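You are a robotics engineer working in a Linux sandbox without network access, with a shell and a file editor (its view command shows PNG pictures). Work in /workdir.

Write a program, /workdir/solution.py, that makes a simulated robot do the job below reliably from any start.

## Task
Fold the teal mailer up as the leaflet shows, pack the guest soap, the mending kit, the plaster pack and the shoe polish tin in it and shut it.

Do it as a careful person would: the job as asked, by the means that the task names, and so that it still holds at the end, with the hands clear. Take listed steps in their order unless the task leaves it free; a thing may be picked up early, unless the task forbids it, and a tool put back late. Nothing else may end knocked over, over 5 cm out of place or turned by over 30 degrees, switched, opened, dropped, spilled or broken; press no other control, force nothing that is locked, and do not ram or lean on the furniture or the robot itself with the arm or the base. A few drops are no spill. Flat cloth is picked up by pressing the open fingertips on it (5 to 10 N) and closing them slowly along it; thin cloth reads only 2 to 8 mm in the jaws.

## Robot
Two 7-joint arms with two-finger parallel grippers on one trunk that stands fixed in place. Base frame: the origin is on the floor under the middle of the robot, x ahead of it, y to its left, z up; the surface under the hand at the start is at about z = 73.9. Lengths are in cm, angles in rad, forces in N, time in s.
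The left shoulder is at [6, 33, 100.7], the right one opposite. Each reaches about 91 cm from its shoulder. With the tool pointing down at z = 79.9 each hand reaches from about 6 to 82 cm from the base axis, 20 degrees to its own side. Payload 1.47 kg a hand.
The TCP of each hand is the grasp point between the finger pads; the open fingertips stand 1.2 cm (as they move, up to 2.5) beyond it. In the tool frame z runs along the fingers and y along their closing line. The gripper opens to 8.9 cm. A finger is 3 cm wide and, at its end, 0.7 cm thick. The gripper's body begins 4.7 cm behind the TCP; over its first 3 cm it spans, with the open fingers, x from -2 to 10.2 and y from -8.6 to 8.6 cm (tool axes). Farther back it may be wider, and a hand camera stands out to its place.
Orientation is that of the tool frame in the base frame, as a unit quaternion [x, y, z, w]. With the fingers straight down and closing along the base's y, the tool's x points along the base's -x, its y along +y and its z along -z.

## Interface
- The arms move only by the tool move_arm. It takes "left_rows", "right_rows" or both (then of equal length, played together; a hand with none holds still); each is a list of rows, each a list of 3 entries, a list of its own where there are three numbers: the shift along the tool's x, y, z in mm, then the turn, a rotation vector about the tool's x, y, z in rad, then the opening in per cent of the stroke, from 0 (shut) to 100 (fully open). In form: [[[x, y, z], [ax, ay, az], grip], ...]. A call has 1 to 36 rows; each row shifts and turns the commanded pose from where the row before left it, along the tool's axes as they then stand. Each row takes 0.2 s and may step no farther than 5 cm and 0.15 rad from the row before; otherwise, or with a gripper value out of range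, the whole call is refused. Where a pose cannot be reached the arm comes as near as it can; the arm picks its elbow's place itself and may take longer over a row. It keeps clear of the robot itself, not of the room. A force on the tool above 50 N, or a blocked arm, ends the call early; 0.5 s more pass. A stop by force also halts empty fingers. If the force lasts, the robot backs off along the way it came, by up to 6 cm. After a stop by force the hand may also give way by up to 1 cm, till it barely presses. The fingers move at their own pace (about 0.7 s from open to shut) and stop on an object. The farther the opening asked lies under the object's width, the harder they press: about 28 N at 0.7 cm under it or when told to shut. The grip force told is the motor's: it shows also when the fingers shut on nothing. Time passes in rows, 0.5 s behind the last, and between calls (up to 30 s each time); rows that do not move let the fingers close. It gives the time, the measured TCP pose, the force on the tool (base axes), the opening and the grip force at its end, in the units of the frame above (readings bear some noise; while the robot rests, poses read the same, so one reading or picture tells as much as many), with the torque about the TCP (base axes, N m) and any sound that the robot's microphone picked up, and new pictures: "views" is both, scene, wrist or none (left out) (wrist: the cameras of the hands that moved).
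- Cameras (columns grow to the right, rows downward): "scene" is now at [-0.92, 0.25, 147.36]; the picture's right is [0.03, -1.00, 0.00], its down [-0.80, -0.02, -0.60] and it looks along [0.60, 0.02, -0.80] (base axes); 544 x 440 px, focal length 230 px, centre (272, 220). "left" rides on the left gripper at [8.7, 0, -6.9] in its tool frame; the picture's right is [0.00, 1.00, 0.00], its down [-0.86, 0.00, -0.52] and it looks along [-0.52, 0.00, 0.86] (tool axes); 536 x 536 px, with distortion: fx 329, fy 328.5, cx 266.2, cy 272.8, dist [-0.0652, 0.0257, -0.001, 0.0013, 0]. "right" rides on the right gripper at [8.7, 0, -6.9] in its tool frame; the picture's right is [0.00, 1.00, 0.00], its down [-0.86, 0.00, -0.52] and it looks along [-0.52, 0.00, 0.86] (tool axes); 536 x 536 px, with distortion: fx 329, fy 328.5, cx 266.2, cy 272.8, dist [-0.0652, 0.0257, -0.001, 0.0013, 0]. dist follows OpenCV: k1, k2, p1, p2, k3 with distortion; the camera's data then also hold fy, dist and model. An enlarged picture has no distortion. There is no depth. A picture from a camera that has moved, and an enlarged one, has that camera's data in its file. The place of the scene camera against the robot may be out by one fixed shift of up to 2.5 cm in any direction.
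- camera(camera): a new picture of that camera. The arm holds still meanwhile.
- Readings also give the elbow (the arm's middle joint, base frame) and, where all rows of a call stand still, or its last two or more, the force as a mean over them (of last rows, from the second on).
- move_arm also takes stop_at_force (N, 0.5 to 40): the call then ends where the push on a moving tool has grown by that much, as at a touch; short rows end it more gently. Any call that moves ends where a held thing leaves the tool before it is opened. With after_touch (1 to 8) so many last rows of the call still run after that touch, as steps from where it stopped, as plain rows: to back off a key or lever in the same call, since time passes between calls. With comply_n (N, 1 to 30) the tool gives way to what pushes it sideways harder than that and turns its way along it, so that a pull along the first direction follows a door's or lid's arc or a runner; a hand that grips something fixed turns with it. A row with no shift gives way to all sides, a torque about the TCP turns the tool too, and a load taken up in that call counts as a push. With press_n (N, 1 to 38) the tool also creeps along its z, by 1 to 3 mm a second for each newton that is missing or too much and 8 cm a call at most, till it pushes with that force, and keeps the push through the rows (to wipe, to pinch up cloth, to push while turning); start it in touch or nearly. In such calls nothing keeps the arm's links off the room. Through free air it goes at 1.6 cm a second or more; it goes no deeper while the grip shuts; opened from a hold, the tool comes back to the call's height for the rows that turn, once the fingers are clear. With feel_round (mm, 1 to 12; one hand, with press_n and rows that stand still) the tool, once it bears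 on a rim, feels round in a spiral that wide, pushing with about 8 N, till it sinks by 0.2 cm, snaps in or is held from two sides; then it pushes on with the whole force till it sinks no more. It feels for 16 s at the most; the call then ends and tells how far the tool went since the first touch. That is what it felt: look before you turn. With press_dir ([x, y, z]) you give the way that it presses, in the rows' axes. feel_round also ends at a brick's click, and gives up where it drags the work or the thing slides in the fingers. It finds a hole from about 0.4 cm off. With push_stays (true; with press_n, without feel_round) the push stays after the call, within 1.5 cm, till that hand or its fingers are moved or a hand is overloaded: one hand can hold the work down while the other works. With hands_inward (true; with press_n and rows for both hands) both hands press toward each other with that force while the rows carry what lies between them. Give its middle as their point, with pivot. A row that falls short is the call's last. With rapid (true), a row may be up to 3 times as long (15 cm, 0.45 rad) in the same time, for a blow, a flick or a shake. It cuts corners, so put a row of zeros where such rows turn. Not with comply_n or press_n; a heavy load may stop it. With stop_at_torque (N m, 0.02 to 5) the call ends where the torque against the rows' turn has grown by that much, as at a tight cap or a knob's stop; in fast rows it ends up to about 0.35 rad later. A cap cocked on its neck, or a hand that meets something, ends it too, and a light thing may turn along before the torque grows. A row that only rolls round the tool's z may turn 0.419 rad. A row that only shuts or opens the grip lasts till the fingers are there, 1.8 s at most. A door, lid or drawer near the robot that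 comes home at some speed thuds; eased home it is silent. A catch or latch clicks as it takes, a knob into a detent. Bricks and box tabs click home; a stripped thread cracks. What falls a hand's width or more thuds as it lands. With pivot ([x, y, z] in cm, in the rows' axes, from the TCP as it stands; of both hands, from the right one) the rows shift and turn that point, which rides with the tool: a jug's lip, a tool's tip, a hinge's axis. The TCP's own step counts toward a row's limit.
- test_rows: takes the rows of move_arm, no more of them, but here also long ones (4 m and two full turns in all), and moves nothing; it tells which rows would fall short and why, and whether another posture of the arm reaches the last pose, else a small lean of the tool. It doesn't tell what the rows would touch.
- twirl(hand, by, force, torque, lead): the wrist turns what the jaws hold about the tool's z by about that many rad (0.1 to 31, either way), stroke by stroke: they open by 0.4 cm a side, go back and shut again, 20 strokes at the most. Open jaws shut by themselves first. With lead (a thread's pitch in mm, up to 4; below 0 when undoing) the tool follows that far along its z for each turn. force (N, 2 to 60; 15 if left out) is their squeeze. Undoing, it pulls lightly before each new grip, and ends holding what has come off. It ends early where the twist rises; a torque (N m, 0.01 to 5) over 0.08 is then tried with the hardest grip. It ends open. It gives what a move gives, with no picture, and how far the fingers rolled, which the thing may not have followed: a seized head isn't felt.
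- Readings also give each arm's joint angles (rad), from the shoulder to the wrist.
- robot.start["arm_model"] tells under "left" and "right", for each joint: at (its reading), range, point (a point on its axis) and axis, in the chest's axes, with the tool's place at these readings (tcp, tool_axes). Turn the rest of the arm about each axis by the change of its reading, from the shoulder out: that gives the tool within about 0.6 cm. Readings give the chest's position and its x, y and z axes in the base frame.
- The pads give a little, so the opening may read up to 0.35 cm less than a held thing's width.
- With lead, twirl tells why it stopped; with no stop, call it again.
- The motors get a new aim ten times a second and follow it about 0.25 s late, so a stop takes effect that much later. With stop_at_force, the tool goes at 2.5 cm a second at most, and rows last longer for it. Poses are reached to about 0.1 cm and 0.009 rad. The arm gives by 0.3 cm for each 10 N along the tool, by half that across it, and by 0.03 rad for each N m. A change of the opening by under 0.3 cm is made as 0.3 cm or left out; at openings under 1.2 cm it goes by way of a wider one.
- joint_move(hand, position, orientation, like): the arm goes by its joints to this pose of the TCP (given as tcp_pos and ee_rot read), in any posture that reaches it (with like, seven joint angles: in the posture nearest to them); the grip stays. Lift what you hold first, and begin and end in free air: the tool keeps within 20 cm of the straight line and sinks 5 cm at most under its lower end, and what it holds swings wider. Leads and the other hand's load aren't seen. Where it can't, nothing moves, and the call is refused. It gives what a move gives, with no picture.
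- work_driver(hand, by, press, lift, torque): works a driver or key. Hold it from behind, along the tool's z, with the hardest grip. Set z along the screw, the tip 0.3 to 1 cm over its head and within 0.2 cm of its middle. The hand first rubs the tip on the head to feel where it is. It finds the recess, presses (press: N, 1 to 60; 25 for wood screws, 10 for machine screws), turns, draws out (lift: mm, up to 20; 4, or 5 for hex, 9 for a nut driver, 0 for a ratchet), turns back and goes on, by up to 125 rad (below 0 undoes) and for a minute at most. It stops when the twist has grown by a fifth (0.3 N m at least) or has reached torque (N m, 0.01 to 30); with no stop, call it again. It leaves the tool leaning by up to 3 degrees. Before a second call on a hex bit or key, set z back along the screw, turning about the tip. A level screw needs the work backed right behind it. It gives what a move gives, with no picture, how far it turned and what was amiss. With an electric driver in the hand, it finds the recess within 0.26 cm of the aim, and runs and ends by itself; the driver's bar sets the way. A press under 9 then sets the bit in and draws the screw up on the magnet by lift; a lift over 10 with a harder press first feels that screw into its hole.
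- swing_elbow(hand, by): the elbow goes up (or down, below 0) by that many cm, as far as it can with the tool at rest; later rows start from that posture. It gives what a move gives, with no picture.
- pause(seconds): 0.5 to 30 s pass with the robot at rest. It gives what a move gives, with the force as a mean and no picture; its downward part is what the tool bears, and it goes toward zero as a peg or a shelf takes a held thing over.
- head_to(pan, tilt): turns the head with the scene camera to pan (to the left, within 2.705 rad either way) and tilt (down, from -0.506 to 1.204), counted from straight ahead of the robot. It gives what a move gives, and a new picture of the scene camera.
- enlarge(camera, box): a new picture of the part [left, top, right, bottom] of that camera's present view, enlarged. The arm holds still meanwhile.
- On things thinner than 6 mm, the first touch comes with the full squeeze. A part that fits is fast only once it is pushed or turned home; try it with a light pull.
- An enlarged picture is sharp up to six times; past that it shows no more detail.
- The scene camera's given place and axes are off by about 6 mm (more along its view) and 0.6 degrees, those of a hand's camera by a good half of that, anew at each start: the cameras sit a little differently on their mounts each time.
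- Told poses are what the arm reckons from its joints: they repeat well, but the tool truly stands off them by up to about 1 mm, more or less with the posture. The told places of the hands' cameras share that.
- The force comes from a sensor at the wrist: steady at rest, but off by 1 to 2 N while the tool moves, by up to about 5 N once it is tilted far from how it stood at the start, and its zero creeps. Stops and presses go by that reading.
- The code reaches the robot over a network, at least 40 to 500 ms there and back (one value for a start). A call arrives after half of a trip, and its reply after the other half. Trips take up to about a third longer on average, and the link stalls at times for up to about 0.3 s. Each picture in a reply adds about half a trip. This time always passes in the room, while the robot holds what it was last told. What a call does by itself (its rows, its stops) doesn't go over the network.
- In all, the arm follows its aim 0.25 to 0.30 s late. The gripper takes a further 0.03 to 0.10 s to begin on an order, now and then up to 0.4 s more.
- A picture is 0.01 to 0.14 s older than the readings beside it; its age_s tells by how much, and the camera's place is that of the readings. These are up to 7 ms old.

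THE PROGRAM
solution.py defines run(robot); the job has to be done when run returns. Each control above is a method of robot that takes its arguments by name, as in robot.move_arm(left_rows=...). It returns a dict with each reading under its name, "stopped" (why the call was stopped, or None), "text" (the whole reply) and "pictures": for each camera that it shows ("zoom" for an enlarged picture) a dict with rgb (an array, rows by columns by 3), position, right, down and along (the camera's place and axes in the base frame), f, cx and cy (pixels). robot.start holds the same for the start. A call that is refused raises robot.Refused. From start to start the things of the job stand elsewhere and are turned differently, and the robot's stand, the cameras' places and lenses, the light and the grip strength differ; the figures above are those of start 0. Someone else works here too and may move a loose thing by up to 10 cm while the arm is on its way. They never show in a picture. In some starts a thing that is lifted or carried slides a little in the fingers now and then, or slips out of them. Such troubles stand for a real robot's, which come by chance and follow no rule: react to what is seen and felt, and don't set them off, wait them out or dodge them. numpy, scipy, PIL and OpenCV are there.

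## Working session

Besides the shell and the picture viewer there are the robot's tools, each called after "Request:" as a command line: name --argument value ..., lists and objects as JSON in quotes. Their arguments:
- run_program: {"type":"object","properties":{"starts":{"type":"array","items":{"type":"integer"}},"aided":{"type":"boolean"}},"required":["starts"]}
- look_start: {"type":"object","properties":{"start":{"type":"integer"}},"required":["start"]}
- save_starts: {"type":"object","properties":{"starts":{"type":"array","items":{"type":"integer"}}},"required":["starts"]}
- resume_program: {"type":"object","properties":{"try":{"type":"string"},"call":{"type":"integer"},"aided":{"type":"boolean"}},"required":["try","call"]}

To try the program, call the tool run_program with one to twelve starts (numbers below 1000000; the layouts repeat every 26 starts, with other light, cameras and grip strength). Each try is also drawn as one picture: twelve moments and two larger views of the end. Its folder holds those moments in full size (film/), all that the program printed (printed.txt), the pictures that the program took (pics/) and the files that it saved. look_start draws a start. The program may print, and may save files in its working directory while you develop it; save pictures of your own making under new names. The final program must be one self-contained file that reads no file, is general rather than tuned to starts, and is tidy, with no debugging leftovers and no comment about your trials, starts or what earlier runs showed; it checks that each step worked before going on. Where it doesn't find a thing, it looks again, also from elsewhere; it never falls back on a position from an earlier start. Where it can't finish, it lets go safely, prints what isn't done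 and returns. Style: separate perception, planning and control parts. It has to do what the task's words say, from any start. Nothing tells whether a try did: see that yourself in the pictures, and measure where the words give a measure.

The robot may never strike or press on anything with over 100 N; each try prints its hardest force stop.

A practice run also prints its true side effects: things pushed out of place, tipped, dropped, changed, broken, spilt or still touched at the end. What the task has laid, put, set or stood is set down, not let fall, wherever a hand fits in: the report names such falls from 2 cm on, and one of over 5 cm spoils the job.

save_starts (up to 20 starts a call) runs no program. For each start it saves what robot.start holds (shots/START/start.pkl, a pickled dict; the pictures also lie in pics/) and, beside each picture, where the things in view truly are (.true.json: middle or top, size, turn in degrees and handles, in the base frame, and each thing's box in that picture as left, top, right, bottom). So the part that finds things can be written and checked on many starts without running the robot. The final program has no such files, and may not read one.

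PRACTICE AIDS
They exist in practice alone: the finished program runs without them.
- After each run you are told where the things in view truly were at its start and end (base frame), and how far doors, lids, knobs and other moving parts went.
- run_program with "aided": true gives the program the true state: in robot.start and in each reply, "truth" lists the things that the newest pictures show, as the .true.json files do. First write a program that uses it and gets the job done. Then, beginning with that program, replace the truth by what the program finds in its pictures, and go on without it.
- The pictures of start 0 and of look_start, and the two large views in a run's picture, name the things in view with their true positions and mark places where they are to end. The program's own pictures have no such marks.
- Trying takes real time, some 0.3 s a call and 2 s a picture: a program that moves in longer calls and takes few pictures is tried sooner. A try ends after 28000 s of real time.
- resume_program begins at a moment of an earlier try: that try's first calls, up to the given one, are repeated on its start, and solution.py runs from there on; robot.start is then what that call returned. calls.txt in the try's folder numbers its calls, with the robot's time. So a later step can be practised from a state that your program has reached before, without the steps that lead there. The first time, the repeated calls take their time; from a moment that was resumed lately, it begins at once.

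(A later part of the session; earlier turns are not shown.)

```bash
cd /workdir && cat src/10_geometry.py src/40_control.py
```

```text
"""Folds the teal mailer, packs four small goods in it and shuts it.

Lengths are in cm and angles in degrees unless a name says otherwise. The mailer's own frame has its
origin on the table under the middle of its floor, u toward the lid, v to the left and z up.
"""
from dataclasses import dataclass, replace

import cv2
import numpy as np
from scipy import ndimage
from scipy.optimize import least_squares
from scipy.spatial.transform import Rotation

# ======================================================================================================
# Geometry: the mailer, the hands and frames on the table
# ======================================================================================================

LEFT, RIGHT = 1, -1
HAND = {LEFT: "left", RIGHT: "right"}
UP = np.array([0.0, 0.0, 1.0])
CARD = 0.3


def vec(*values):
    return np.array(values, float)


def unit(v):
    return np.asarray(v, float) / np.linalg.norm(v)


def turn(axis, degrees):
    return cv2.Rodrigues(np.asarray(axis, float) * np.radians(degrees))[0]


def wrap(degrees, period=360.0):
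    return (degrees + period / 2) % period - period / 2


@dataclass(frozen=True)
class Panel:
    """One stiff piece of the blank, as it lies flat: its crease and its outline in (u, v)."""
    parent: object
    crease: tuple
    axis: tuple
    outline: tuple


def _both_halves(half):
    return tuple(half) + tuple((u, -v) for u, v in reversed(half))


def _cut_pattern():
    panels = {
        "floor": Panel(None, (-5.4, 0), (0, -1), _both_halves([(-5.4, 9.58), (5.4, 9.58)])),
        "front": Panel("floor", (-5.4, 0), (0, 1), _both_halves(
            [(-10.45, 0.3), (-10.8, 0.85), (-11.45, 1.05), (-11.45, 9.24), (-5.4, 9.24)])),
        "back": Panel("floor", (5.4, 0), (0, -1), _both_halves([(5.4, 9.24), (11.52, 9.24)])),
        "lid": Panel("back", (11.52, 0), (0, -1), _both_halves([(11.52, 8.4), (21.96, 8.4)])),
        "tuck": Panel("lid", (21.96, 0), (0, -1), _both_halves(
            [(21.96, 7.9), (25.2, 7.9), (26.2, 7.6), (27.0, 6.8), (27.35, 5.7)])),
    }
    ear = [(5.7, 9.24), (5.7, 13.6), (6.1, 14.05), (9.8, 14.05), (11.1, 11.65), (11.3, 9.24)]
    wing = [(11.75, 8.4), (11.9, 9.4), (12.5, 10.6), (13.6, 11.8), (16.1, 13.55), (19.5, 13.55), (21.25, 8.4)]
    for side in (LEFT, RIGHT):
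        for name, parent, crease, outline in (
                ("front ear", "front", 9.24, [(-u, v) for u, v in reversed(ear)]),
                ("back ear", "back", 9.24, ear),
                ("wing", "lid", 8.4, wing),
                ("outer", "floor", 9.58, [(-5.55, 9.58), (-5.55, 15.68), (5.55, 15.68), (5.55, 9.58)]),
                ("top", ("outer", side), 15.68, [(-5.15, 15.68), (-5.15, 16.35), (5.15, 16.35), (5.15, 15.68)]),
                ("inner", ("top", side), 16.35, [(-5.15, 16.35), (-4.8, 22.05), (4.8, 22.05), (5.15, 16.35)])):
            points = tuple((u, side * v) for u, v in outline[::side])
            panels[name, side] = Panel(parent, (0, side * crease), (side, 0), points)
    return panels


PANELS = _cut_pattern()


def panel_frames(folds):
    """Rotation and shift that take each panel from the flat blank to where these crease angles put it."""
    frames = {None: (np.eye(3), np.zeros(3))}
    for name, panel in PANELS.items():
        rot, shift = frames[panel.parent]
        bend = turn((*panel.axis, 0), folds.get(name, 0.0))
        crease = vec(*panel.crease, CARD / 2)
        frames[name] = rot @ bend, shift + rot @ (crease - bend @ crease)
    del frames[None]
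    return frames


@dataclass(frozen=True)
class Pose:
    """A hand: the point midway between its fingertips, its tool axes and its opening."""
    tip: np.ndarray
    rot: np.ndarray
    width: float = 0.0

    @property
    def tcp(self):
        return self.tip - self.rot[:, 2] * finger_reach(self.width)

    def shifted(self, by):
        return replace(self, tip=self.tip + by)

    def opened(self, width):
        return replace(self, width=width)

    def turned(self, about, axis, degrees):
        rot = turn(axis, degrees)
        return replace(self, tip=about + rot @ (self.tip - about), rot=rot @ self.rot)


def finger_reach(width):
    """How far the fingertips stand beyond the TCP; they swing on 5.5 cm links."""
    return np.sqrt(5.5 ** 2 - (width / 2 - 0.89) ** 2) - 3.0


def attitude(lean_x, lean_y, heading):
    """Tool axes with the wrist leaning so far toward x and y, and the camera on the side of the heading."""
    return turn((-lean_y, lean_x, 0), 1.0) @ turn(UP, heading) @ np.diag([1.0, -1.0, -1.0])


def lean_and_heading(rot, hand):
    """The reverse of attitude, with the heading inside the span that this hand's wrist can roll through."""
    back = -rot[:, 2]
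    lean = back[:2] / max(np.hypot(*back[:2]), 1e-9) * np.degrees(np.arccos(np.clip(back[2], -1, 1)))
    camera = turn((-lean[1], lean[0], 0), -1.0) @ rot[:, 0]
    middle = -30.0 * hand
    return vec(*lean, middle + wrap(np.degrees(np.arctan2(camera[1], camera[0])) - middle))


SHUT_TIP = np.array([(a * x, b * y, z) for x, y, z in ((1.5, 0.65, 0.0), (0.6, 1.3, -0.85))
                     for a in (1, -1) for b in (1, -1)])


@dataclass(frozen=True)
class Site:
    """A frame on the table. With side = RIGHT it is mirrored, so that v counts outward on that side."""
    origin: np.ndarray
    yaw: float
    side: int = LEFT

    def on(self, side):
        return replace(self, side=side)

    def direction(self, u, v, z):
        return turn(UP, self.yaw) @ vec(u, self.side * v, z)

    def point(self, u, v, z):
        return self.origin + self.direction(u, v, z)

    def local(self, point):
        return (np.asarray(point) - self.origin) @ turn(UP, self.yaw) * (1, self.side, 1)

    def rot(self, aim):
        lean_u, lean_v, heading = aim
        return turn(UP, self.yaw) @ attitude(lean_u, self.side * lean_v, self.side * heading)

    def pose(self, at, aim, width=0.0):
        return Pose(self.point(*at), self.rot(aim), width)

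    def against(self, panel, spot, folds, aim, gap=0.0, inside=False):
        """Shut fingertips that touch a panel's outside (or inside) at a spot of the flat blank."""
        rot, shift = panel_frames(folds)[panel]
        yaw = turn(UP, self.yaw)
        point = self.origin + yaw @ (rot @ vec(spot[0], self.side * spot[1], CARD * inside) + shift)
        normal = yaw @ rot[:, 2] * (1 if inside else -1)
        tool = self.rot(aim)
        return Pose(point + normal * (gap - np.min(SHUT_TIP @ tool.T @ normal)), tool)


    def pinching(self, panel, spot, folds, bearing, camera=1, width=0.0, back=0.0):
        """Jaws astride a panel with their tips at a spot of the flat blank, or `back` cm short of it.

        The wrist lies in the panel's plane, at a bearing from u toward v as the blank lies flat; the camera is
        a quarter turn further on (1) or back (-1).
        """
        rot, shift = panel_frames(folds)[panel]
        yaw = turn(UP, self.yaw)
        point = self.origin + yaw @ (rot @ vec(spot[0], self.side * spot[1], CARD / 2) + shift)
        wrist, lens = (yaw @ rot @ turn(UP, self.side * angle)[:, 0] for angle in (bearing, bearing + 90 * camera))
        return Pose(point + wrist * back, np.column_stack([lens, np.cross(lens, wrist), -wrist]), width)

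# ======================================================================================================
# Control: moving the hands
# ======================================================================================================

STROKE = 8.88
FAST, STEADY, SLOW = 4.0, 1.2, 0.5


class Setback(Exception):
    """A step did not go as planned."""


class Arms:
    """Plays lists of poses on one hand or both and keeps track of what was commanded."""

    def __init__(self, robot):
        self.robot = robot
        self.reply = robot.start
        self.pose = {hand: self.measured(hand) for hand in HAND}
        self.heard = ""

    def measured(self, hand):
        name = HAND[hand]
        rot = Rotation.from_quat(self.reply[name + "_ee_rot"]).as_matrix()
        width = float(np.clip(self.reply[name + "_gripper_width"], 0, STROKE))
        return Pose(vec(*self.reply[name + "_tcp_pos"]) + rot[:, 2] * finger_reach(width), rot, width)

    def force(self, hand):
        return vec(*self.reply[HAND[hand] + "_force"])

    def go(self, hand, *poses, pace=FAST, **options):
        return self.together({hand: poses}, pace=pace, **options)

    def together(self, paths, pace=FAST, **options):
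        """Goes through the poses at up to `pace` cm a row. True if a touch that was asked for ended it."""
        steps = self._steps(paths, pace)
        for first in range(0, len(steps), 36):
            rows = {hand: [] for hand in paths}
            for step in steps[first:first + 36]:
                for hand, pose in step.items():
                    rows[hand].append(self._row(self.pose[hand], pose))
                    self.pose[hand] = pose
            self.reply = self.robot.move_arm(**{HAND[hand] + "_rows": rows[hand] for hand in rows}, **options)
            text = self.reply["text"]
            self.heard += text
            if self.reply["stopped"] or "out of reach" in text:
                for hand in paths:
                    self._take_measured(hand)
                if "as much as was asked" in text:
                    return True
                raise Setback("an arm stopped short: " + str(self.reply["stopped"] or "out of reach"))
        return False

    def press(self, hand, newtons):
        """Bears straight down with this force until the hand is moved again."""
        pose = self.pose[hand]
        rows = {HAND[hand] + "_rows": [self._row(pose, pose)] * 8}
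        self.reply = self.robot.move_arm(**rows, press_n=newtons, press_dir=(-pose.rot[2]).tolist(), push_stays=True)
        self._take_measured(hand)

    def ease_off(self, hand):
        """Ends a press, which has left the commanded pose below the true one."""
        self.go(hand, self.pose[hand].shifted(UP * 4.5), pace=STEADY)
        self._take_measured(hand)

    def _take_measured(self, hand):
        now, width = self.measured(hand), self.pose[hand].width
        self.pose[hand] = Pose(now.tcp + now.rot[:, 2] * finger_reach(width), now.rot, width)

    def _steps(self, paths, pace):
        steps, last = [], dict(self.pose)
        for index in range(max(map(len, paths.values()))):
            goal = {hand: path[min(index, len(path) - 1)] for hand, path in paths.items()}
            aims = {hand: (lean_and_heading(last[hand].rot, hand), lean_and_heading(goal[hand].rot, hand))
                    for hand in goal}
            count = 1
            for hand, (start, end) in aims.items():
                swing = np.hypot(*(end - start)[:2]) + abs(end[2] - start[2])
                way = np.linalg.norm(goal[hand].tip - last[hand].tip)
                count = max(count, int(np.ceil(max(way / pace, swing / 8.2) - 1e-6)))
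            for part in np.arange(1, count + 1) / count:
                steps.append({hand: Pose(last[hand].tip + part * (goal[hand].tip - last[hand].tip),
                                         attitude(*(start + part * (end - start))),
                                         last[hand].width + part * (goal[hand].width - last[hand].width))
                              for hand, (start, end) in aims.items()})
            last.update(goal)
        return steps

    @staticmethod
    def _row(start, end):
        shift = start.rot.T @ (end.tcp - start.tcp) * 10
        twist = Rotation.from_matrix(start.rot.T @ end.rot).as_rotvec()
        return [shift.tolist(), twist.tolist(), float(np.clip(end.width / STROKE * 100, 0, 100))]
```

```bash
cd /workdir && cat dev/devlib.py ex/lib.py ex/e1.py ex/e2.py; cat dev/build.sh
```

```text
# ---------------- dev only ----------------
import time as _time, os as _os, pickle as _pickle
np.set_printoptions(precision=1, suppress=True, linewidth=200)
OFFLINE = False
_NAMES = {'front wall': 'front', 'back wall': 'back', 'lid': 'lid', 'tuck flap': 'tuck'}
_SHORT = {'front': 'F', 'back': 'B', 'lid': 'LID', 'tuck': 'TUCK', 'floor': 'FL'}
for _s, _n in ((LEFT, 'left'), (RIGHT, 'right')):
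    for _a, _b, _c in (('inner wall', 'inner', 'IN'), ('wall top', 'top', 'TOP'), ('outer wall', 'outer', 'OUT'), ('front ear', 'front ear', 'FE'), ('back ear', 'back ear', 'BE'), ('lid wing', 'wing', 'W')):
        _NAMES[_n + ' ' + _a] = (_b, _s); _SHORT[_b, _s] = _n[0] + _c
def truth_folds(r):
    return {_NAMES[t['name'][12:]]: t['now'] for t in r.get('truth') or [] if 'now' in t and t['name'][12:] in _NAMES}
def fold_str(f):
    return ' '.join(sorted(f"{_SHORT[k]}={v:.0f}" for k, v in f.items() if abs(v) >= 1.5))
def truth_thing(r, name):
    return next((t for t in r.get('truth') or [] if t['name'] == name), None)
def truth_line(r):
    m = truth_thing(r, 'teal mailer')
    return (f"M{m['centre']}y{m['yaw'] + 90:.0f}t{m['tilt']} ".replace(', ', ',') if m else '') + fold_str(truth_folds(r))
def truth_site(r, z=None):
    m = truth_thing(r, 'teal mailer')
    return Site(vec(m['centre'][0], m['centre'][1], m['foot_top_z'][0] if z is None else z), wrap(m['yaw'] + 90))
def extra_text(r):
    return [l[:110] for l in r['text'].split('\n') if not l.startswith(('time_s', 'left_', 'right_', 'chest', 'head', 'stops so far', 'left joints', 'right joints'))]
class DevArms(Arms):
    def together(self, paths, pace=FAST, tag=None, **options):
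        try:
            return super().together(paths, pace=pace, **options)
        finally:
            if tag or self.reply['stopped'] or extra_text(self.reply): self.show(tag or '-')
    def show(self, tag):
        r = self.reply
        print(f"{tag} t{r['time_s']:.0f}", *[f"{HAND[h][0]}F{self.force(h).round().astype(int)}w{r[HAND[h] + '_gripper_width']:.2f}".replace(' ', ',').replace(',,', ',').replace('[,', '[') for h in HAND], truth_line(r), *extra_text(r))
    def site(self, z=None):
        return truth_site(self.reply, z)
    def snap(self, P, half=20):
        cam = self.robot.start['pictures'].get('scene') if self.robot.start.get('pictures') else None
        if cam is None:
            cam = self.__dict__.setdefault('cam', None) or self.robot.camera(camera='scene')['pictures']['scene']; self.cam = cam
        d = np.asarray(P) - cam['position']; z = d @ cam['along']
        x, y = cam['f'] * d @ cam['right'] / z + cam['cx'], cam['f'] * d @ cam['down'] / z + cam['cy']; h = half * cam['f'] / z
        return self.robot.enlarge(camera='scene', box=[int(x - h * 1.236), int(y - h), int(x + h * 1.236), int(y + h)])
    def err(self):
        print('err', *[f"{(self.measured(h).tcp - self.pose[h].tcp).round(2).tolist()}{np.degrees(Rotation.from_matrix(self.measured(h).rot @ self.pose[h].rot.T).as_rotvec()).round(1).tolist()}" for h in HAND])
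    def assume(self, site=None, **k): pass
    def folds(self, f): pass
def park(site, h): return site.on(h).pose((-4, 26, 22), (3, 0, -60))
def front_wall(A, site):
    L, R = site.on(LEFT), site.on(RIGHT); A.notable = True
    hold = L.against('floor', (3.1, 1.5), {}, (0, 30, 0), gap=0.2, inside=True)
    def push(a, **k): return R.against('front', (-10.5, 2.6), {'front': a}, (np.interp(a, (60, 130), (-42, -36)), -3, 0), **k)
    under = push(-12)
    A.together({LEFT: [hold.shifted(UP * 6)] * 3 + [hold], RIGHT: [R.pose((-14, 8, 12), (0, -5, 0)), under.shifted(R.direction(-4, 0, 6)), under.shifted(R.direction(-3, 0, 0))]})
    A.press(LEFT, 30); A.show('hold')
    A.go(RIGHT, under, *[push(a) for a in range(0, 151, 10)], pace=STEADY, tag='f150')
    A.go(RIGHT, push(158), push(166), pace=SLOW, tag='f166')
    A.go(RIGHT, *[push(a) for a in range(145, 69, -15)], pace=2, tag='rel')
    A.folds({'front': 80}); A.notable = False
    A.ease_off(LEFT)
    A.together({RIGHT: [R.pose((-11, 6, 12), (-5, -5, 0)), park(site, RIGHT)], LEFT: [L.pose((2, 8, 12), (0, 20, 0))]})
def grip(s, f, **k): return s.pinching('front', (-8.4, 6), f, 176, -1, **k)
def back_wall(A, site, work):
    def wing(s, f, **k): return s.on(RIGHT).pinching(('wing', RIGHT), (17.6, 10.4), f, 88, -1, **k)
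    f = {'front': 81}
    A.go(LEFT, grip(site, f, width=4, back=8), grip(site, f, width=4), grip(site, f), tag='pinchF')
    air = Site(vec(46, 0, site.origin[2] + 32.75 * np.sin(np.radians(38))), 0)
    def state(a):
        k = np.clip(a / 95, 0, 1)
        return (Site(air.origin + vec(k, k, np.clip((a - 15) / 80, 0, 1)) * (work.origin - air.origin), 0),
                {'front': np.interp(a, (0, 60), (68, 78)), 'floor': np.interp(a, (0, 70), (-38, 0)), 'back': a, 'lid': min(0, 100 - a), ('wing', RIGHT): np.interp(a, (0, 40, 110), (22, 0, -8))})
    s, f = state(0)
    mid = Site((site.origin + air.origin) / 2, site.yaw / 2)
    A.together({LEFT: [grip(mid, {'front': 75, 'floor': -18}), grip(s, f)], RIGHT: [s.on(RIGHT).pose((10, 26, -3), (10, 40, 0)), wing(s, f, width=5, back=8)]}, tag='lift')
    A.go(RIGHT, wing(s, f, width=5), tag='atwing')
    A.go(RIGHT, wing(s, f, width=2), wing(s, f), wing(s, f), tag='pinchW')
    for angles in (range(10, 51, 10), range(60, 111, 10), (120, 130), (140, 150), (160,), (140, 120, 100)):
        A.together({LEFT: [grip(*state(a)) for a in angles], RIGHT: [wing(*state(a)) for a in angles]}, pace=2, tag=f'b{angles[-1]}')
    s, f = work, {'front': 78, 'back': 80}
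    A.go(RIGHT, wing(s, {**f, 'lid': 15}), wing(s, f), tag='lid')
    A.go(RIGHT, wing(s, f, width=5), wing(s, f, width=5, back=7), tag='Roff')
    A.go(RIGHT, park(work, RIGHT), tag='end')

def ears(A, site, h, f):
    S = site.on(h)
    for name, spot, aims in (('back ear', (7.6, 13.2), ((-15, -8, 50), (55, -15, 50), (165, -22, 40))), ('front ear', (-8.0, 13.2), ((-25, -8, 42), (90, 0, 42), (165, 12, 36)))):
        T = np.array(aims, float).T
        def at(a, **k): return S.against((name, h), spot, {**f, (name, h): a, 'back': np.interp(a, (0, 40, 90, 165), (70, 82, 76, 68))}, (np.interp(a, T[0], T[1]), np.interp(a, T[0], T[2]), -82), **k)
        first = at(-10, gap=1.3).shifted(UP * 0.8)
        A.go(h, first.shifted(S.direction(0, 8, 8)), first.shifted(S.direction(0, 4, 1)), first)
        A.go(h, *[at(a) for a in (*range(-10, 171, 15), 176)], pace=STEADY, tag=name + '176')
        A.go(h, *[at(a) for a in (150, 120, 90, 70)], pace=2, tag='rel')
        f[name, h] = 88; A.folds(f)
        A.go(h, A.pose[h].shifted(S.direction(0, 6, 5)))
def flap(f, h, outer, roll): return {**f, ('outer', h): outer, ('top', h): roll / 2, ('inner', h): roll / 2}
def flap_push(site, h, f, outer, roll, lean): return site.on(h).against(('inner', h), (-0.8, 20.4), flap(f, h, outer, roll), (-4, lean, -180))
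def lift_flap(A, site, h, f):
    S = site.on(h); hold = A.pose[-h]
    rolled = hold.turned(S.point(0, -9.6, 0), site.direction(h, 0, 0), 7)
    under = S.pose((-0.8, 21.4, 0.8), (-4, 38, -180))
    A.together({h: [under.shifted(S.direction(0, 4, 6)), under.shifted(S.direction(0, 3, 0))], -h: [rolled]}, tag='rolled')
    A.folds(flap(f, h, 16, 0))
    A.go(h, under, flap_push(site, h, f, 12, 0, 38), pace=STEADY)
    A.together({h: [flap_push(site, h, f, 25, 4, 38)], -h: [hold]}, pace=SLOW)
def raise_flap(A, site, h, f):
    A.go(h, *[flap_push(site, h, f, a, 8, np.interp(a, (25, 90), (38, 25))) for a in (35, 45, 55, 65, 75, 85, 90)], pace=STEADY, tag='up')
def roll_flap(A, site, h, f):
    S = site.on(h)
    def jaws(roll, lean, width, lever):
        rot, shift = panel_frames(flap(f, h, 90, roll))['inner', h]
        tool = S.rot((-4, lean, -180)); out = tool[:, 1] * np.sign(tool[:, 1] @ S.direction(0, 1, 0))
        p = Pose(site.point(*(rot @ vec(-0.8, h * (16.35 + lever), 0) + shift)) + out * (width / 2 + 0.65 * (roll < 90 - lean)), tool, width)
        if OFFLINE: _rec[id(p)] = (p, flap(f, h, 90, roll), ('inner', h), site, 'pinching')
        return p
    A.go(h, flap_push(site, h, f, 90, 25, 18), jaws(45, 12, 1.5, 4), jaws(65, 10, 4, 3.6), jaws(85, 10, 6, 3.2), jaws(100, 10, 6, 2.8), pace=SLOW, tag='r100')
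    A.go(h, jaws(115, 8, 4.5, 2.5), jaws(130, 5, 3.1, 2.4), pace=SLOW, tag='r130')
    A.go(h, jaws(145, 2, 2.4, 2.4), jaws(160, 0, 1.9, 2.6), pace=.3, tag='r160')
    A.go(h, jaws(170, 0, 1.4, 2.8), jaws(180, 0, 0.97, 2.9), pace=.3, tag='r180')
    A.go(h, A.pose[h].opened(0), tag='sq')
    A.go(h, A.pose[h].shifted(-UP * 0.7), pace=.2, tag='d1')
    A.go(h, A.pose[h].shifted(-UP * 0.7), pace=.2, tag='d2')
    A.go(h, A.pose[h].shifted(-UP * 0.7), pace=.2, tag='d3')
    A.go(h, A.pose[h].shifted(UP * 1.5), pace=.4)
    A.go(h, A.pose[h].opened(2.5), tag='open')
def front_grip(s, h, f, **k): return s.on(h).pinching('front', (-8.4, 6), f, 176, -1, **k)
def lid_grip(s, h, f, **k): return s.on(h).pinching('lid', (20.2, 5.6), f, 48, -1, **k)
def run(robot):
    A = DevArms(robot); site = A.site(); z = site.origin[2]
    A.together({h: [park(site, h)] for h in HAND})
    if not OFFLINE:
        p = site.pose((3.5, 0, -0.1), (0, 0, 0), 6)
        A.go(LEFT, p.shifted(UP * 5), p.shifted(UP)); A.go(LEFT, p, p.shifted(site.direction(-4.5, 0, 0)), pace=SLOW)
        A.go(LEFT, A.pose[LEFT].shifted(UP * 4), tag='dragged'); site = A.site(z)
    front_wall(A, site)
    site = A.site(z)
    back_wall(A, site, Site(vec(52, 0, z), 0))
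    work = Site(vec(52, 0, z), 0)
    A.go(LEFT, grip(work, {'front': 84, 'back': 75}))
    f = ears(A, work, RIGHT); f['front'] = 89
    A.go(LEFT, grip(work, f))
    side_wall(A, work, RIGHT, f)
def run(robot):
    A = DevArms(robot); site = Site(vec(52, 0, 74 if OFFLINE else 73.9), 0); f = {'front': 84, 'back': 70}; A.folds(f)
    if OFFLINE: A.together({LEFT: [park(site, LEFT), front_grip(site, LEFT, f, back=9)], RIGHT: [park(site, RIGHT)]})
    A.pose[LEFT] = A.pose[LEFT].opened(0)
    A.go(LEFT, front_grip(site, LEFT, f))
    ears(A, site, RIGHT, f)
    f['front'] = 80; f['back'] = 70
    A.go(LEFT, front_grip(site, LEFT, f), front_grip(site, LEFT, f, width=3), front_grip(site, LEFT, f, width=3, back=6), site.pose((-4, 24, 12), (0, 20, 0)))
    A.go(RIGHT, site.on(RIGHT).pose((-8, 18, 12), (0, 10, 0)), front_grip(site, RIGHT, f, width=4, back=6), front_grip(site, RIGHT, f, width=4), front_grip(site, RIGHT, f), tag='Rfront')
    f['front'] = 84; A.go(RIGHT, front_grip(site, RIGHT, f))
    ears(A, site, LEFT, f)
    f['front'] = 88; A.go(RIGHT, front_grip(site, RIGHT, f))
    lift_flap(A, site, LEFT, f); raise_flap(A, site, LEFT, f)
    A.go(LEFT, *[flap_push(site, LEFT, f, a, 4, 25) for a in (70, 50, 30)], pace=2, tag='flaprel'); f['outer', LEFT] = 44; A.folds(f)
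    A.go(LEFT, site.pose((2, 24, 22), (0, 30, -120)), lid_grip(site, LEFT, f, width=7, back=9), lid_grip(site, LEFT, f, width=7), lid_grip(site, LEFT, f), tag='Llid')
    A.go(LEFT, lid_grip(site, LEFT, {**f, 'back': 80}), lid_grip(site, LEFT, {**f, 'back': 90}), pace=STEADY, tag='b90'); f['back'] = 90
    A.go(LEFT, A.pose[LEFT].shifted(-UP * .45), pace=.2, tag='press'); f['front'] = 81
    A.go(RIGHT, front_grip(site, RIGHT, f), front_grip(site, RIGHT, f, width=3), front_grip(site, RIGHT, f, width=3, back=6), site.on(RIGHT).pose((-7, 22, 12), (0, 10, 0)), tag='Roff')
    lift_flap(A, site, RIGHT, f); raise_flap(A, site, RIGHT, f); roll_flap(A, site, RIGHT, f)
    A.snap(vec(52, -4, 79), 16)
#!/bin/bash
# dev/build.sh [script]  -> solution.py (final build when no script is given)
cd /workdir
if [ -z "$1" ]; then cat src/*.py > solution.py; else cat src/*.py dev/devlib.py ex/lib.py "$@" > solution.py; fi
python3 -m py_compile solution.py && wc -l solution.py
```

```bash
cd /workdir && cat runs/021_start0/printed.txt; tail -22 runs/021_start0/calls.txt | cut -c1-160; ls runs/021_start0 runs/021_start0/*/; cat dev/off.py dev/kin.py dev/search.py
```

```text
back ear176 t75 lF[1,1,0]w0.32 rF[-1,0,1]w0.00 M[52.1,0.1,74.1]y0t0 B=61 F=83 lFE=-10 rBE=167 rFE=-10
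rel t78 lF[0,0,0]w0.28 rF[0,0,1]w0.00 M[52.0,0.0,74.1]y0t0 F=84 lFE=-10 rBE=86 rFE=-10
front ear176 t87 lF[-1,1,0]w0.32 rF[1,-1,0]w0.00 M[51.9,0.0,74.1]y0t0 B=60 F=84 lFE=-10 rBE=86 rFE=171
rel t89 lF[0,1,0]w0.28 rF[0,0,1]w0.00 M[52.0,0.0,74.1]y0t0 F=84 lFE=-10 rBE=86 rFE=88
Rfront t104 lF[0,1,0]w0.00 rF[0,0,1]w0.28 M[52.0,0.0,74.1]y0t1 B=60 F=80 lFE=-10 rBE=86 rFE=88
back ear176 t114 lF[-1,1,1]w0.00 rF[2,0,0]w0.32 M[52.2,0.0,74.1]y-1t1 B=60 F=83 lBE=163 lFE=-10 rBE=86 rFE=88
rel t116 lF[0,1,0]w0.00 rF[0,0,1]w0.28 M[52.1,0.0,74.1]y0t1 F=84 lBE=83 lFE=-10 rBE=86 rFE=88
front ear176 t125 lF[2,3,0]w0.00 rF[-2,-2,0]w0.32 M[51.9,0.1,74.0]y0t0 B=60 F=84 lBE=83 lFE=172 rBE=86 rFE=88
rel t127 lF[0,1,0]w0.00 rF[0,0,1]w0.28 M[52.1,0.0,74.1]y0t1 F=84 lBE=83 lFE=90 rBE=86 rFE=88
rolled t133 lF[0,1,0]w0.00 rF[0,0,1]w0.28 M[52.1,0.0,75.3]y0t7 B=60 F=87 rBE=85 rFE=88 rOUT=7
up t141 lF[0,1,0]w0.00 rF[0,-1,0]w0.28 M[52.0,0.1,74.0]y0t0 F=88 lBE=89 lFE=90 lIN=6 lOUT=88 lTOP=7 rBE=85 rFE=88
flaprel t143 lF[0,1,0]w0.00 rF[0,0,1]w0.28 M[52.0,0.1,74.1]y0t0 F=88 lBE=83 lFE=90 lOUT=41 rBE=85 rFE=88
Llid t149 lF[-1,-1,0]w0.28 rF[1,2,1]w0.28 M[52.0,0.1,74.1]y0t0 B=71 F=88 lBE=83 rBE=85 rFE=88
b90 t151 lF[1,0,0]w0.28 rF[-1,1,0]w0.32 M[51.9,0.1,74.1]y0t0 B=88 F=89 LID=2 rBE=85 rFE=88
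press t152 lF[0,0,6]w0.28 rF[-1,1,0]w0.28 M[51.9,0.1,74.0]y0t0 B=88 F=88 LID=2 rBE=85 rFE=88
Roff t157 lF[1,-1,5]w0.32 rF[0,0,1]w0.00 M[52.0,0.1,74.0]y0t0 B=88 LID=2 lBE=83 lFE=90 lOUT=39
rolled t165 lF[1,1,7]w0.32 rF[0,0,1]w0.00 M[51.9,0.3,75.1]y0t7 B=88 LID=3 lBE=83
up t172 lF[1,0,5]w0.32 rF[0,-1,0]w0.00 M[52.0,0.2,74.0]y0t0 LID=2 lBE=83 rBE=89 rFE=89 rIN=6 rOUT=87 rTOP=7
r100 t175 lF[0,1,6]w0.32 rF[0,1,4]w6.00 M[52.0,0.2,74.0]y0t0 F=78 LID=2 rBE=89 rFE=88 rIN=20 rOUT=86 rTOP=78
r130 t177 lF[0,-1,6]w0.28 rF[1,0,4]w3.16 M[52.0,0.1,74.0]y0t0 F=79 LID=2 rBE=89 rFE=89 rIN=52 rOUT=87 rTOP=72
r160 t179 lF[1,-1,6]w0.28 rF[0,-1,7]w2.00 M[52.0,0.1,74.0]y0t0 F=79 LID=2 rBE=89 rFE=91 rIN=87 rOUT=89 rTOP=68
r180 t180 lF[1,-1,5]w0.28 rF[-2,-1,13]w1.24 M[52.0,0.1,74.0]y0t0 F=79 LID=2 rBE=90 rFE=90 rIN=108 rOUT=90 rTOP=65
sq t181 lF[0,-1,5]w0.28 rF[-3,-4,14]w0.92 M[52.0,0.1,74.0]y0t0 F=80 LID=2 rBE=90 rFE=90 rIN=117 rOUT=90 rTOP=63
d1 t183 lF[1,-1,5]w0.32 rF[-7,-9,28]w0.92 M[52.0,0.1,74.0]y0t0 F=81 LID=2 rBE=90 rFE=90 rIN=117 rOUT=90 rTOP=62
d2 t185 lF[1,0,5]w0.32 rF[-11,-13,40]w0.92 M[52.0,0.1,74.0]y0t0 F=81 LID=2 rBE=90 rFE=90 rIN=117 rOUT=90 rTOP=63
d3 t186 lF[1,0,5]w0.32 rF[-9,-12,41]w0.92 M[52.0,0.1,74.0]y0t0 F=81 LID=2 rBE=90 rFE=90 rIN=116 rOUT=90 rTOP=64
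open t190 lF[0,0,6]w0.28 rF[1,1,2]w2.52 M[52.0,0.1,74.0]y0t0 F=81 LID=2 rBE=89 rFE=89 rIN=105 rOUT=89 rTOP=62
49 141.0 s move_arm
50 143.4 s move_arm
51 148.9 s move_arm
52 151.1 s move_arm
53 152.5 s move_arm
54 156.9 s move_arm
55 164.6 s move_arm
56 166.2 s move_arm
57 168.2 s move_arm
58 171.6 s move_arm
59 175.3 s move_arm
60 177.0 s move_arm
61 178.6 s move_arm
62 180.2 s move_arm
63 181.4 s move_arm
64 183.0 s move_arm
65 184.6 s move_arm
66 186.2 s move_arm
67 187.8 s move_arm
68 189.8 s move_arm
69 190.1 s camera
70 190.4 s enlarge
runs/021_start0:
calls.txt
film
film.png
pics
printed.txt
solution.py

runs/021_start0/film/:
00_0s.png
01_15s.png
02_36s.png
03_48s.png
04_65s.png
05_83s.png
06_104s.png
07_116s.png
08_141s.png
09_157s.png
10_185s.png
11_191s.png

runs/021_start0/pics/:
095_scene.json
095_scene.png
096_zoom.json
096_zoom.png
"""offline run: python3 dev/off.py script.py X [Y yaw]"""
import sys, glob
for f in sorted(glob.glob('/workdir/src/[1-4]*.py')) + ['/workdir/dev/devlib.py', '/workdir/dev/kin.py']: exec(open(f).read())
OFFLINE = True
ARGS = [float(a) for a in sys.argv[2:]] + [0, 0]
_rec = {}
def _wrap(name):
    old = getattr(Site, name)
    def new(self, panel, spot, folds, *a, **k):
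        p = old(self, panel, spot, folds, *a, **k); _rec[id(p)] = (p, dict(folds), panel, self, name); return p
    setattr(Site, name, new)
_wrap('against'); _wrap('pinching')
class DevArms(Arms):
    def __init__(s, robot):
        super().__init__(robot); s._site = Site(vec(ARGS[0], ARGS[1], 74), ARGS[2]); s.f = {}; s.notable = False; s.touch = {h: None for h in HAND}
    def site(s, z=None): return s._site
    def snap(s, *a, **k): pass
    def show(s, tag): pass
    def press(s, *a): pass
    def err(s): pass
    def assume(s, site): s._site = site.on(LEFT)
    def folds(s, f): s.f = dict(f)
    def together(s, paths, pace=FAST, tag=None, **o):
        worst = {}
        for i in range(max(map(len, paths.values()))):
            goal = {h: [p[min(i, len(p) - 1)]] for h, p in paths.items()}; f0, s0 = dict(s.f), s._site; was = dict(s.touch)
            for h, (p,) in goal.items():
                if id(p) in _rec: _, s.f, pan, st, kind = _rec[id(p)]; s.touch[h] = (pan, kind); s._site = st.on(LEFT)
                else: s.touch[h] = None
            steps = s._steps(goal, 1.5)
            for k, step in enumerate(steps):
                a = (k + 1) / len(steps); f = {n: f0.get(n, 0) * (1 - a) + s.f.get(n, 0) * a for n in {*f0, *s.f}}
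                st = Site(s0.origin * (1 - a) + s._site.origin * a, s0.yaw * (1 - a) + s._site.yaw * a)
                for h in HAND:
                    p = step.get(h, s.pose[h]); ts = [t for t in (s.touch[h], was[h]) if t]
                    for d, part, n in card_clear(st, p, f):
                        if d > 0.6: break
                        if part == 'tip' and n in ('floor', 'table') and d > 0.15: continue
                        if n == 'table' and s.notable and h == RIGHT: continue
                        if any(n == t[0] and (part == 'tip' or t[1] == 'pinching' and part in ('finger', 'link')) for t in ts): continue
                        key = HAND[h][0] + '.' + part + '/' + nm(n)
                        if d < worst.get(key, (9,))[0]: worst[key] = (d, i)
            Arms.together(s, goal, pace=max(pace, 2))
        print(f"{tag or '-':8s}", s.robot.report(), ' '.join(f"{k}:{d:.1f}@{i}" for k, (d, i) in sorted(worst.items(), key=lambda x: x[1])[:6]))
        return 'stop_at_force' in o
exec(open('/workdir/ex/lib.py').read()); exec(open(sys.argv[1]).read())
run(Fake())
"""offline IK + clearance. exec after the src parts."""
import pickle, numpy as np
from scipy.spatial import cKDTree
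np.set_printoptions(precision=2, suppress=True, linewidth=200)
START0 = pickle.load(open('/workdir/shots/0/start.pkl','rb'))
import os
NULLGAIN=float(os.environ.get('NG',0.3))
def fk(hand, q):
    m = START0['arm_model'][HAND[hand]]; R = np.eye(3); t = vec(0,0,100.68); P=[]; A=[]
    for i in range(7):
        p = vec(*m['point'][i]); a = unit(m['axis'][i]); P.append(R@p+t); A.append(R@a)
        B = turn(a, np.degrees(q[i]-m['at'][i])); t = t + R@(p-B@p); R = R@B
    return R@vec(*m['tcp'])+t, R@np.array(m['tool_axes']).T, np.array(P), np.array(A)
RANGE = np.array(START0['arm_model']['left']['range'])
def ik(hand, q, tcp, rot, iters=12):
    q = q.copy()
    for it in range(iters):
        p,R,P,A = fk(hand,q)
        e = np.r_[(tcp-p)/30, cv2.Rodrigues(rot@R.T)[0].ravel()]
        if it>1 and np.abs(e).max()<3e-4: break
        J = np.vstack([np.cross(A,p-P).T/30, A.T])
        W = np.ones(7)
        for _ in range(2):
            Jw = J*W; Ji = Jw.T@np.linalg.inv(Jw@Jw.T+4e-4*np.eye(6)); dq = Ji@e
            if it<2:
                g = np.zeros(7); g[:3] = np.cross(A[:3],P[3]-P[:3])@vec(0,0.25*hand,1)/30*NULLGAIN
                lim = np.maximum(0,np.abs(q-RANGE.mean(1))-(np.ptp(RANGE,axis=1)/2-0.4)); g -= np.sign(q-RANGE.mean(1))*lim*0.5
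                dq += (np.eye(7)-Ji@Jw)@(g*W)
            hit = (q+dq<RANGE[:,0])|(q+dq>RANGE[:,1])
            if not hit.any(): break
            W[hit]=0
        q = np.clip(q+dq*min(1,0.3/(np.abs(dq).max()+1e-9)),RANGE[:,0],RANGE[:,1]); q[3]=max(q[3],0.42)
    p,R,P,A = fk(hand,q)
    return q, np.linalg.norm(tcp-p)+30*np.linalg.norm(cv2.Rodrigues(rot@R.T)[0]), P
def boxpts(x,y,z,d=0.6):
    g=[np.linspace(a,b,max(2,int(np.ceil((b-a)/d))+1)) for a,b in (x,y,z)]
    G=np.stack(np.meshgrid(*g,indexing='ij'),-1); m=np.ones(G.shape[:3],bool); m[1:-1,1:-1,1:-1]=False; return G[m]
def tube(a,b,r,d=0.8):
    a=vec(*a);b=vec(*b); L=np.linalg.norm(b-a); w=(b-a)/L; x=unit(np.cross(w,[.3,.5,.81])); y=np.cross(w,x)
    return np.array([a+w*s+r*(np.cos(t)*x+np.sin(t)*y) for s in np.linspace(0,L,int(L/d)+2) for t in np.linspace(0,2*np.pi,int(6.3*r/d)+3)])
_cam = boxpts((-1.3,1.3),(-1.3,1.3),(-2.7,-0.1))@turn((0,1,0),-31.2).T+vec(8.7,0,-6.9)
_body = boxpts((-3.75,3.75),(-5,5),(-15,-4.7),0.8); _body=_body*np.c_[np.where(np.abs(_body[:,1])>3,1-(np.abs(_body[:,1])-3)*0.15,1),np.ones((len(_body),2))]
FIXED = {'body':_body,'conn':boxpts((-6,-3.7),(-1.6,1.6),(-12.5,-8.5)),'cam':np.vstack([_cam,tube((3.7,0,-12.5),(9.2,0,-8.3),0.5)]),'flange':tube((0,0,-15),(0,0,-28),4,1.2)}
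_cache={}
def hand_parts(w):
    k=round(w,1)
    if k not in _cache:
        t=finger_reach(k); h=k/2
        fin=np.vstack([boxpts((-1.5,1.5),(h,h+.65),(t-4,t-1.5),.4),boxpts((-.8,.8),(h+.65,h+1.3),(t-4,t-1.5),.4)])
        tip=np.vstack([boxpts((-1.5,1.5),(h,h+.65),(t-1.5,t),.3),boxpts((-.6,.6),(h+.65,h+1.3),(t-1.5,t-.85),.3)])
        a=np.arcsin((h-.89)/5.5); piv=vec(0,3.5,-8.45); kn=turn((1,0,0),-np.degrees(a)-9.3)@(vec(0,5.1,-3.7)-piv)+piv
        pr=[(h+.2,t-4,1.6),(h+1.7,t-4.6,1.6),(h+3.0,t-5.65,1.2),(kn[1],kn[2],.7),(kn[1]*.5+2.4,kn[2]*.5-4.2,.7)]
        link=np.array([(x*(p[2]+s*(q[2]-p[2])),p[0]+s*(q[0]-p[0]),p[1]+s*(q[1]-p[1])) for p,q in zip(pr,pr[1:]) for s in np.linspace(0,1,6) for x in (-1,-.5,0,.5,1)])
        link=np.vstack([link,[(x,h+.2+s*(1.3-h-.2),t-4.4+s*(-7-t+4.4)) for s in np.linspace(0,1,8) for x in (-1.7,0,1.7)]])
        m=lambda P: np.vstack([P,P*(1,-1,1)])
        _cache[k]={**FIXED,'tip':m(tip),'finger':m(fin),'link':m(link)}
    return _cache[k]
def world_parts(pose): return {k:v@pose.rot.T+pose.tcp for k,v in hand_parts(pose.width).items()}
def poly_dist(P2,poly):
    a=np.array(poly); b=np.roll(a,-1,0); d=b-a; r=P2[:,None]-a; t=np.clip((r*d).sum(-1)/(d*d).sum(-1),0,1)
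    dist=np.linalg.norm(r-t[...,None]*d,axis=-1).min(1)
    cond=((a[:,1]>P2[:,None,1])!=(b[:,1]>P2[:,None,1]))&(P2[:,None,0]<a[:,0]+(P2[:,None,1]-a[:,1])*d[:,0]/np.where(d[:,1]==0,1e-9,d[:,1]))
    return np.where(cond.sum(1)%2==1,0,dist)
def card_clear(site,pose,folds,skip=()):
    out=[]; fr=panel_frames(folds); s=site.on(LEFT)
    for part,P in world_parts(pose).items():
        L=s.local(P); out.append((P[:,2].min()-74,part,'table'))
        for n,(R,t) in fr.items():
            if part=='tip' and n in skip: continue
            Q=(L-t)@R; near=np.abs(Q[:,2]-.15)<3
            if not near.any(): continue
            Q=Q[near]; out.append((np.hypot(poly_dist(Q[:,:2],PANELS[n].outline),Q[:,2]-.15).min()-.15,part,n))
    return sorted(out,key=lambda x:x[0])
def arm_pts(P): return np.vstack([tube(P[3],P[4],4.5,2),tube(P[4],P[6]+unit(P[4]-P[6])*5,4.5,2)])
def hands_clear(a,b,Pa=None,Pb=None):
    A=world_parts(a);B=world_parts(b)
    if Pa is not None: A['arm']=arm_pts(Pa); B['arm']=arm_pts(Pb)
    nb=np.concatenate([[k]*len(v) for k,v in B.items()]); tr=cKDTree(np.vstack(list(B.values()))); best=(99,'','')
    for k,v in A.items():
        d,i=tr.query(v,distance_upper_bound=12); j=d.argmin()
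        if d[j]<best[0]: best=(d[j],k,str(nb[i[j]]))
    return best
class Fake:
    """stands in for the robot: integrates rows, runs IK"""
    def __init__(s):
        s.start=dict(START0); s.q={h:np.array(START0['arm_model'][HAND[h]]['at']) for h in HAND}
        s.t={h:(vec(*START0[HAND[h]+'_tcp_pos']),Rotation.from_quat(START0[HAND[h]+'_ee_rot']).as_matrix(),8.88) for h in HAND}; s.P={h:fk(h,s.q[h])[2] for h in HAND}; s.reset(); s.time=0
    def reset(s): s.stat={h:dict(err=0,stretch=0,lim=9,j=0,jump=0,j6=9) for h in HAND}; s.hh=(99,'','')
    def pose(s,h): p,R,w=s.t[h]; return Pose(p+R[:,2]*finger_reach(w),R,w)
    def move_arm(s,left_rows=None,right_rows=None,**kw):
        rows={h:r for h,r in ((LEFT,left_rows),(RIGHT,right_rows)) if r}
        n=len(next(iter(rows.values()))); s.time+=n*.2+.8
        for i in range(n):
            for h,r in rows.items():
                sh,tw,g=r[i]; assert np.linalg.norm(sh)<=50 and np.linalg.norm(tw)<=.15,(sh,tw)
                p,R,w=s.t[h]; s.t[h]=(p+R@vec(*sh)/10,R@Rotation.from_rotvec(tw).as_matrix(),g*.0888)
                q,err,P=ik(h,s.q[h],*s.t[h][:2]); st=s.stat[h]; st['jump']=max(st['jump'],np.abs(q-s.q[h]).max()); s.q[h]=q; s.P[h]=P
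                st['err']=max(st['err'],err); st['j6']=min(st['j6'],q[5]); st['stretch']=max(st['stretch'],np.linalg.norm(P[4]-P[0]))
                mg=np.minimum(q-RANGE[:,0],RANGE[:,1]-q)
                if mg.min()<st['lim']: st['lim']=mg.min(); st['j']=mg.argmin()+1
            if i%2==0 or i==n-1: s.hh=min(s.hh,hands_clear(s.pose(LEFT),s.pose(RIGHT),s.P[LEFT],s.P[RIGHT]))
        r={'text':'','stopped':None,'time_s':s.time}
        for h in HAND:
            p,R,w=s.t[h]; n=HAND[h]; r.update({n+'_tcp_pos':p,n+'_ee_rot':Rotation.from_matrix(R).as_quat(),n+'_gripper_width':w,n+'_force':[0,0,0]})
        return r
    def joint_move(s,hand,position,orientation,like):
        h=LEFT if hand=='left' else RIGHT; s.t[h]=(vec(*position),Rotation.from_quat(orientation).as_matrix(),s.t[h][2]); s.q[h]=vec(*like)
        s.q[h]=ik(h,s.q[h],*s.t[h][:2],40)[0]
        return s.move_arm(**{hand+'_rows':[[[0,0,0],[0,0,0],s.t[h][2]/.0888]]})
    def report(s):
        o=' '.join(f"{HAND[h][0]}["+(f"str{st['stretch']:.1f}" if st['stretch']>58 else '')+(f" J{st['j']}:{st['lim']:.2f}" if st['lim']<.35 else '')+(f" SING{st['j6']:.2f}" if st['j6']<.35 else '')+(f" ERR{st['err']:.1f}" if st['err']>.15 else '')+(f" JUMP{st['jump']:.1f}" if st['jump']>.45 else '')+']' for h,st in s.stat.items() if st['stretch'])
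        if s.hh[0]<6: o+=f" hh{s.hh[0]:.1f}:{s.hh[1]}/{s.hh[2]}"
        s.reset(); return o.replace('l[]','').replace('r[]','').strip()
def nm(n): return n if isinstance(n,str) else n[0]+('L' if n[1]>0 else 'R')
def clear_str(site,pose,folds,skip=(),under=1.0):
    return ' '.join(f"{p}/{nm(n)}:{d:.1f}" for d,p,n in [x for x in card_clear(site,pose,folds,skip) if x[0]<under][:5])
import glob, itertools
for f in sorted(glob.glob('/workdir/src/[14]*.py')) + ['/workdir/dev/kin.py']: exec(open(f).read())
SITE=Site(vec(52,0,74),0)
Q0={h:ik(h,np.array(START0['arm_model'][HAND[h]]['at'])*[1,1,1,1,1,1,0],SITE.on(h).pose((0,14,12),(0,0,0)).tcp,SITE.rot((0,0,0)),40)[0] for h in HAND}
def posture(h,pose):
    q=Q0[h]; a=lean_and_heading(pose.rot,h); p0=SITE.on(h).pose((0,14,12),(0,0,0)).tcp
    for s in np.linspace(0,1,14): q,e,P=ik(h,q,p0+s*(pose.tcp-p0),attitude(*(a*s)),5)
    q,e,P=ik(h,q,pose.tcp,pose.rot); return q,e
def worst(pose,folds,ok):
    return next((d,p,n) for d,p,n in card_clear(SITE,pose,folds) if not ok(p,n))
```

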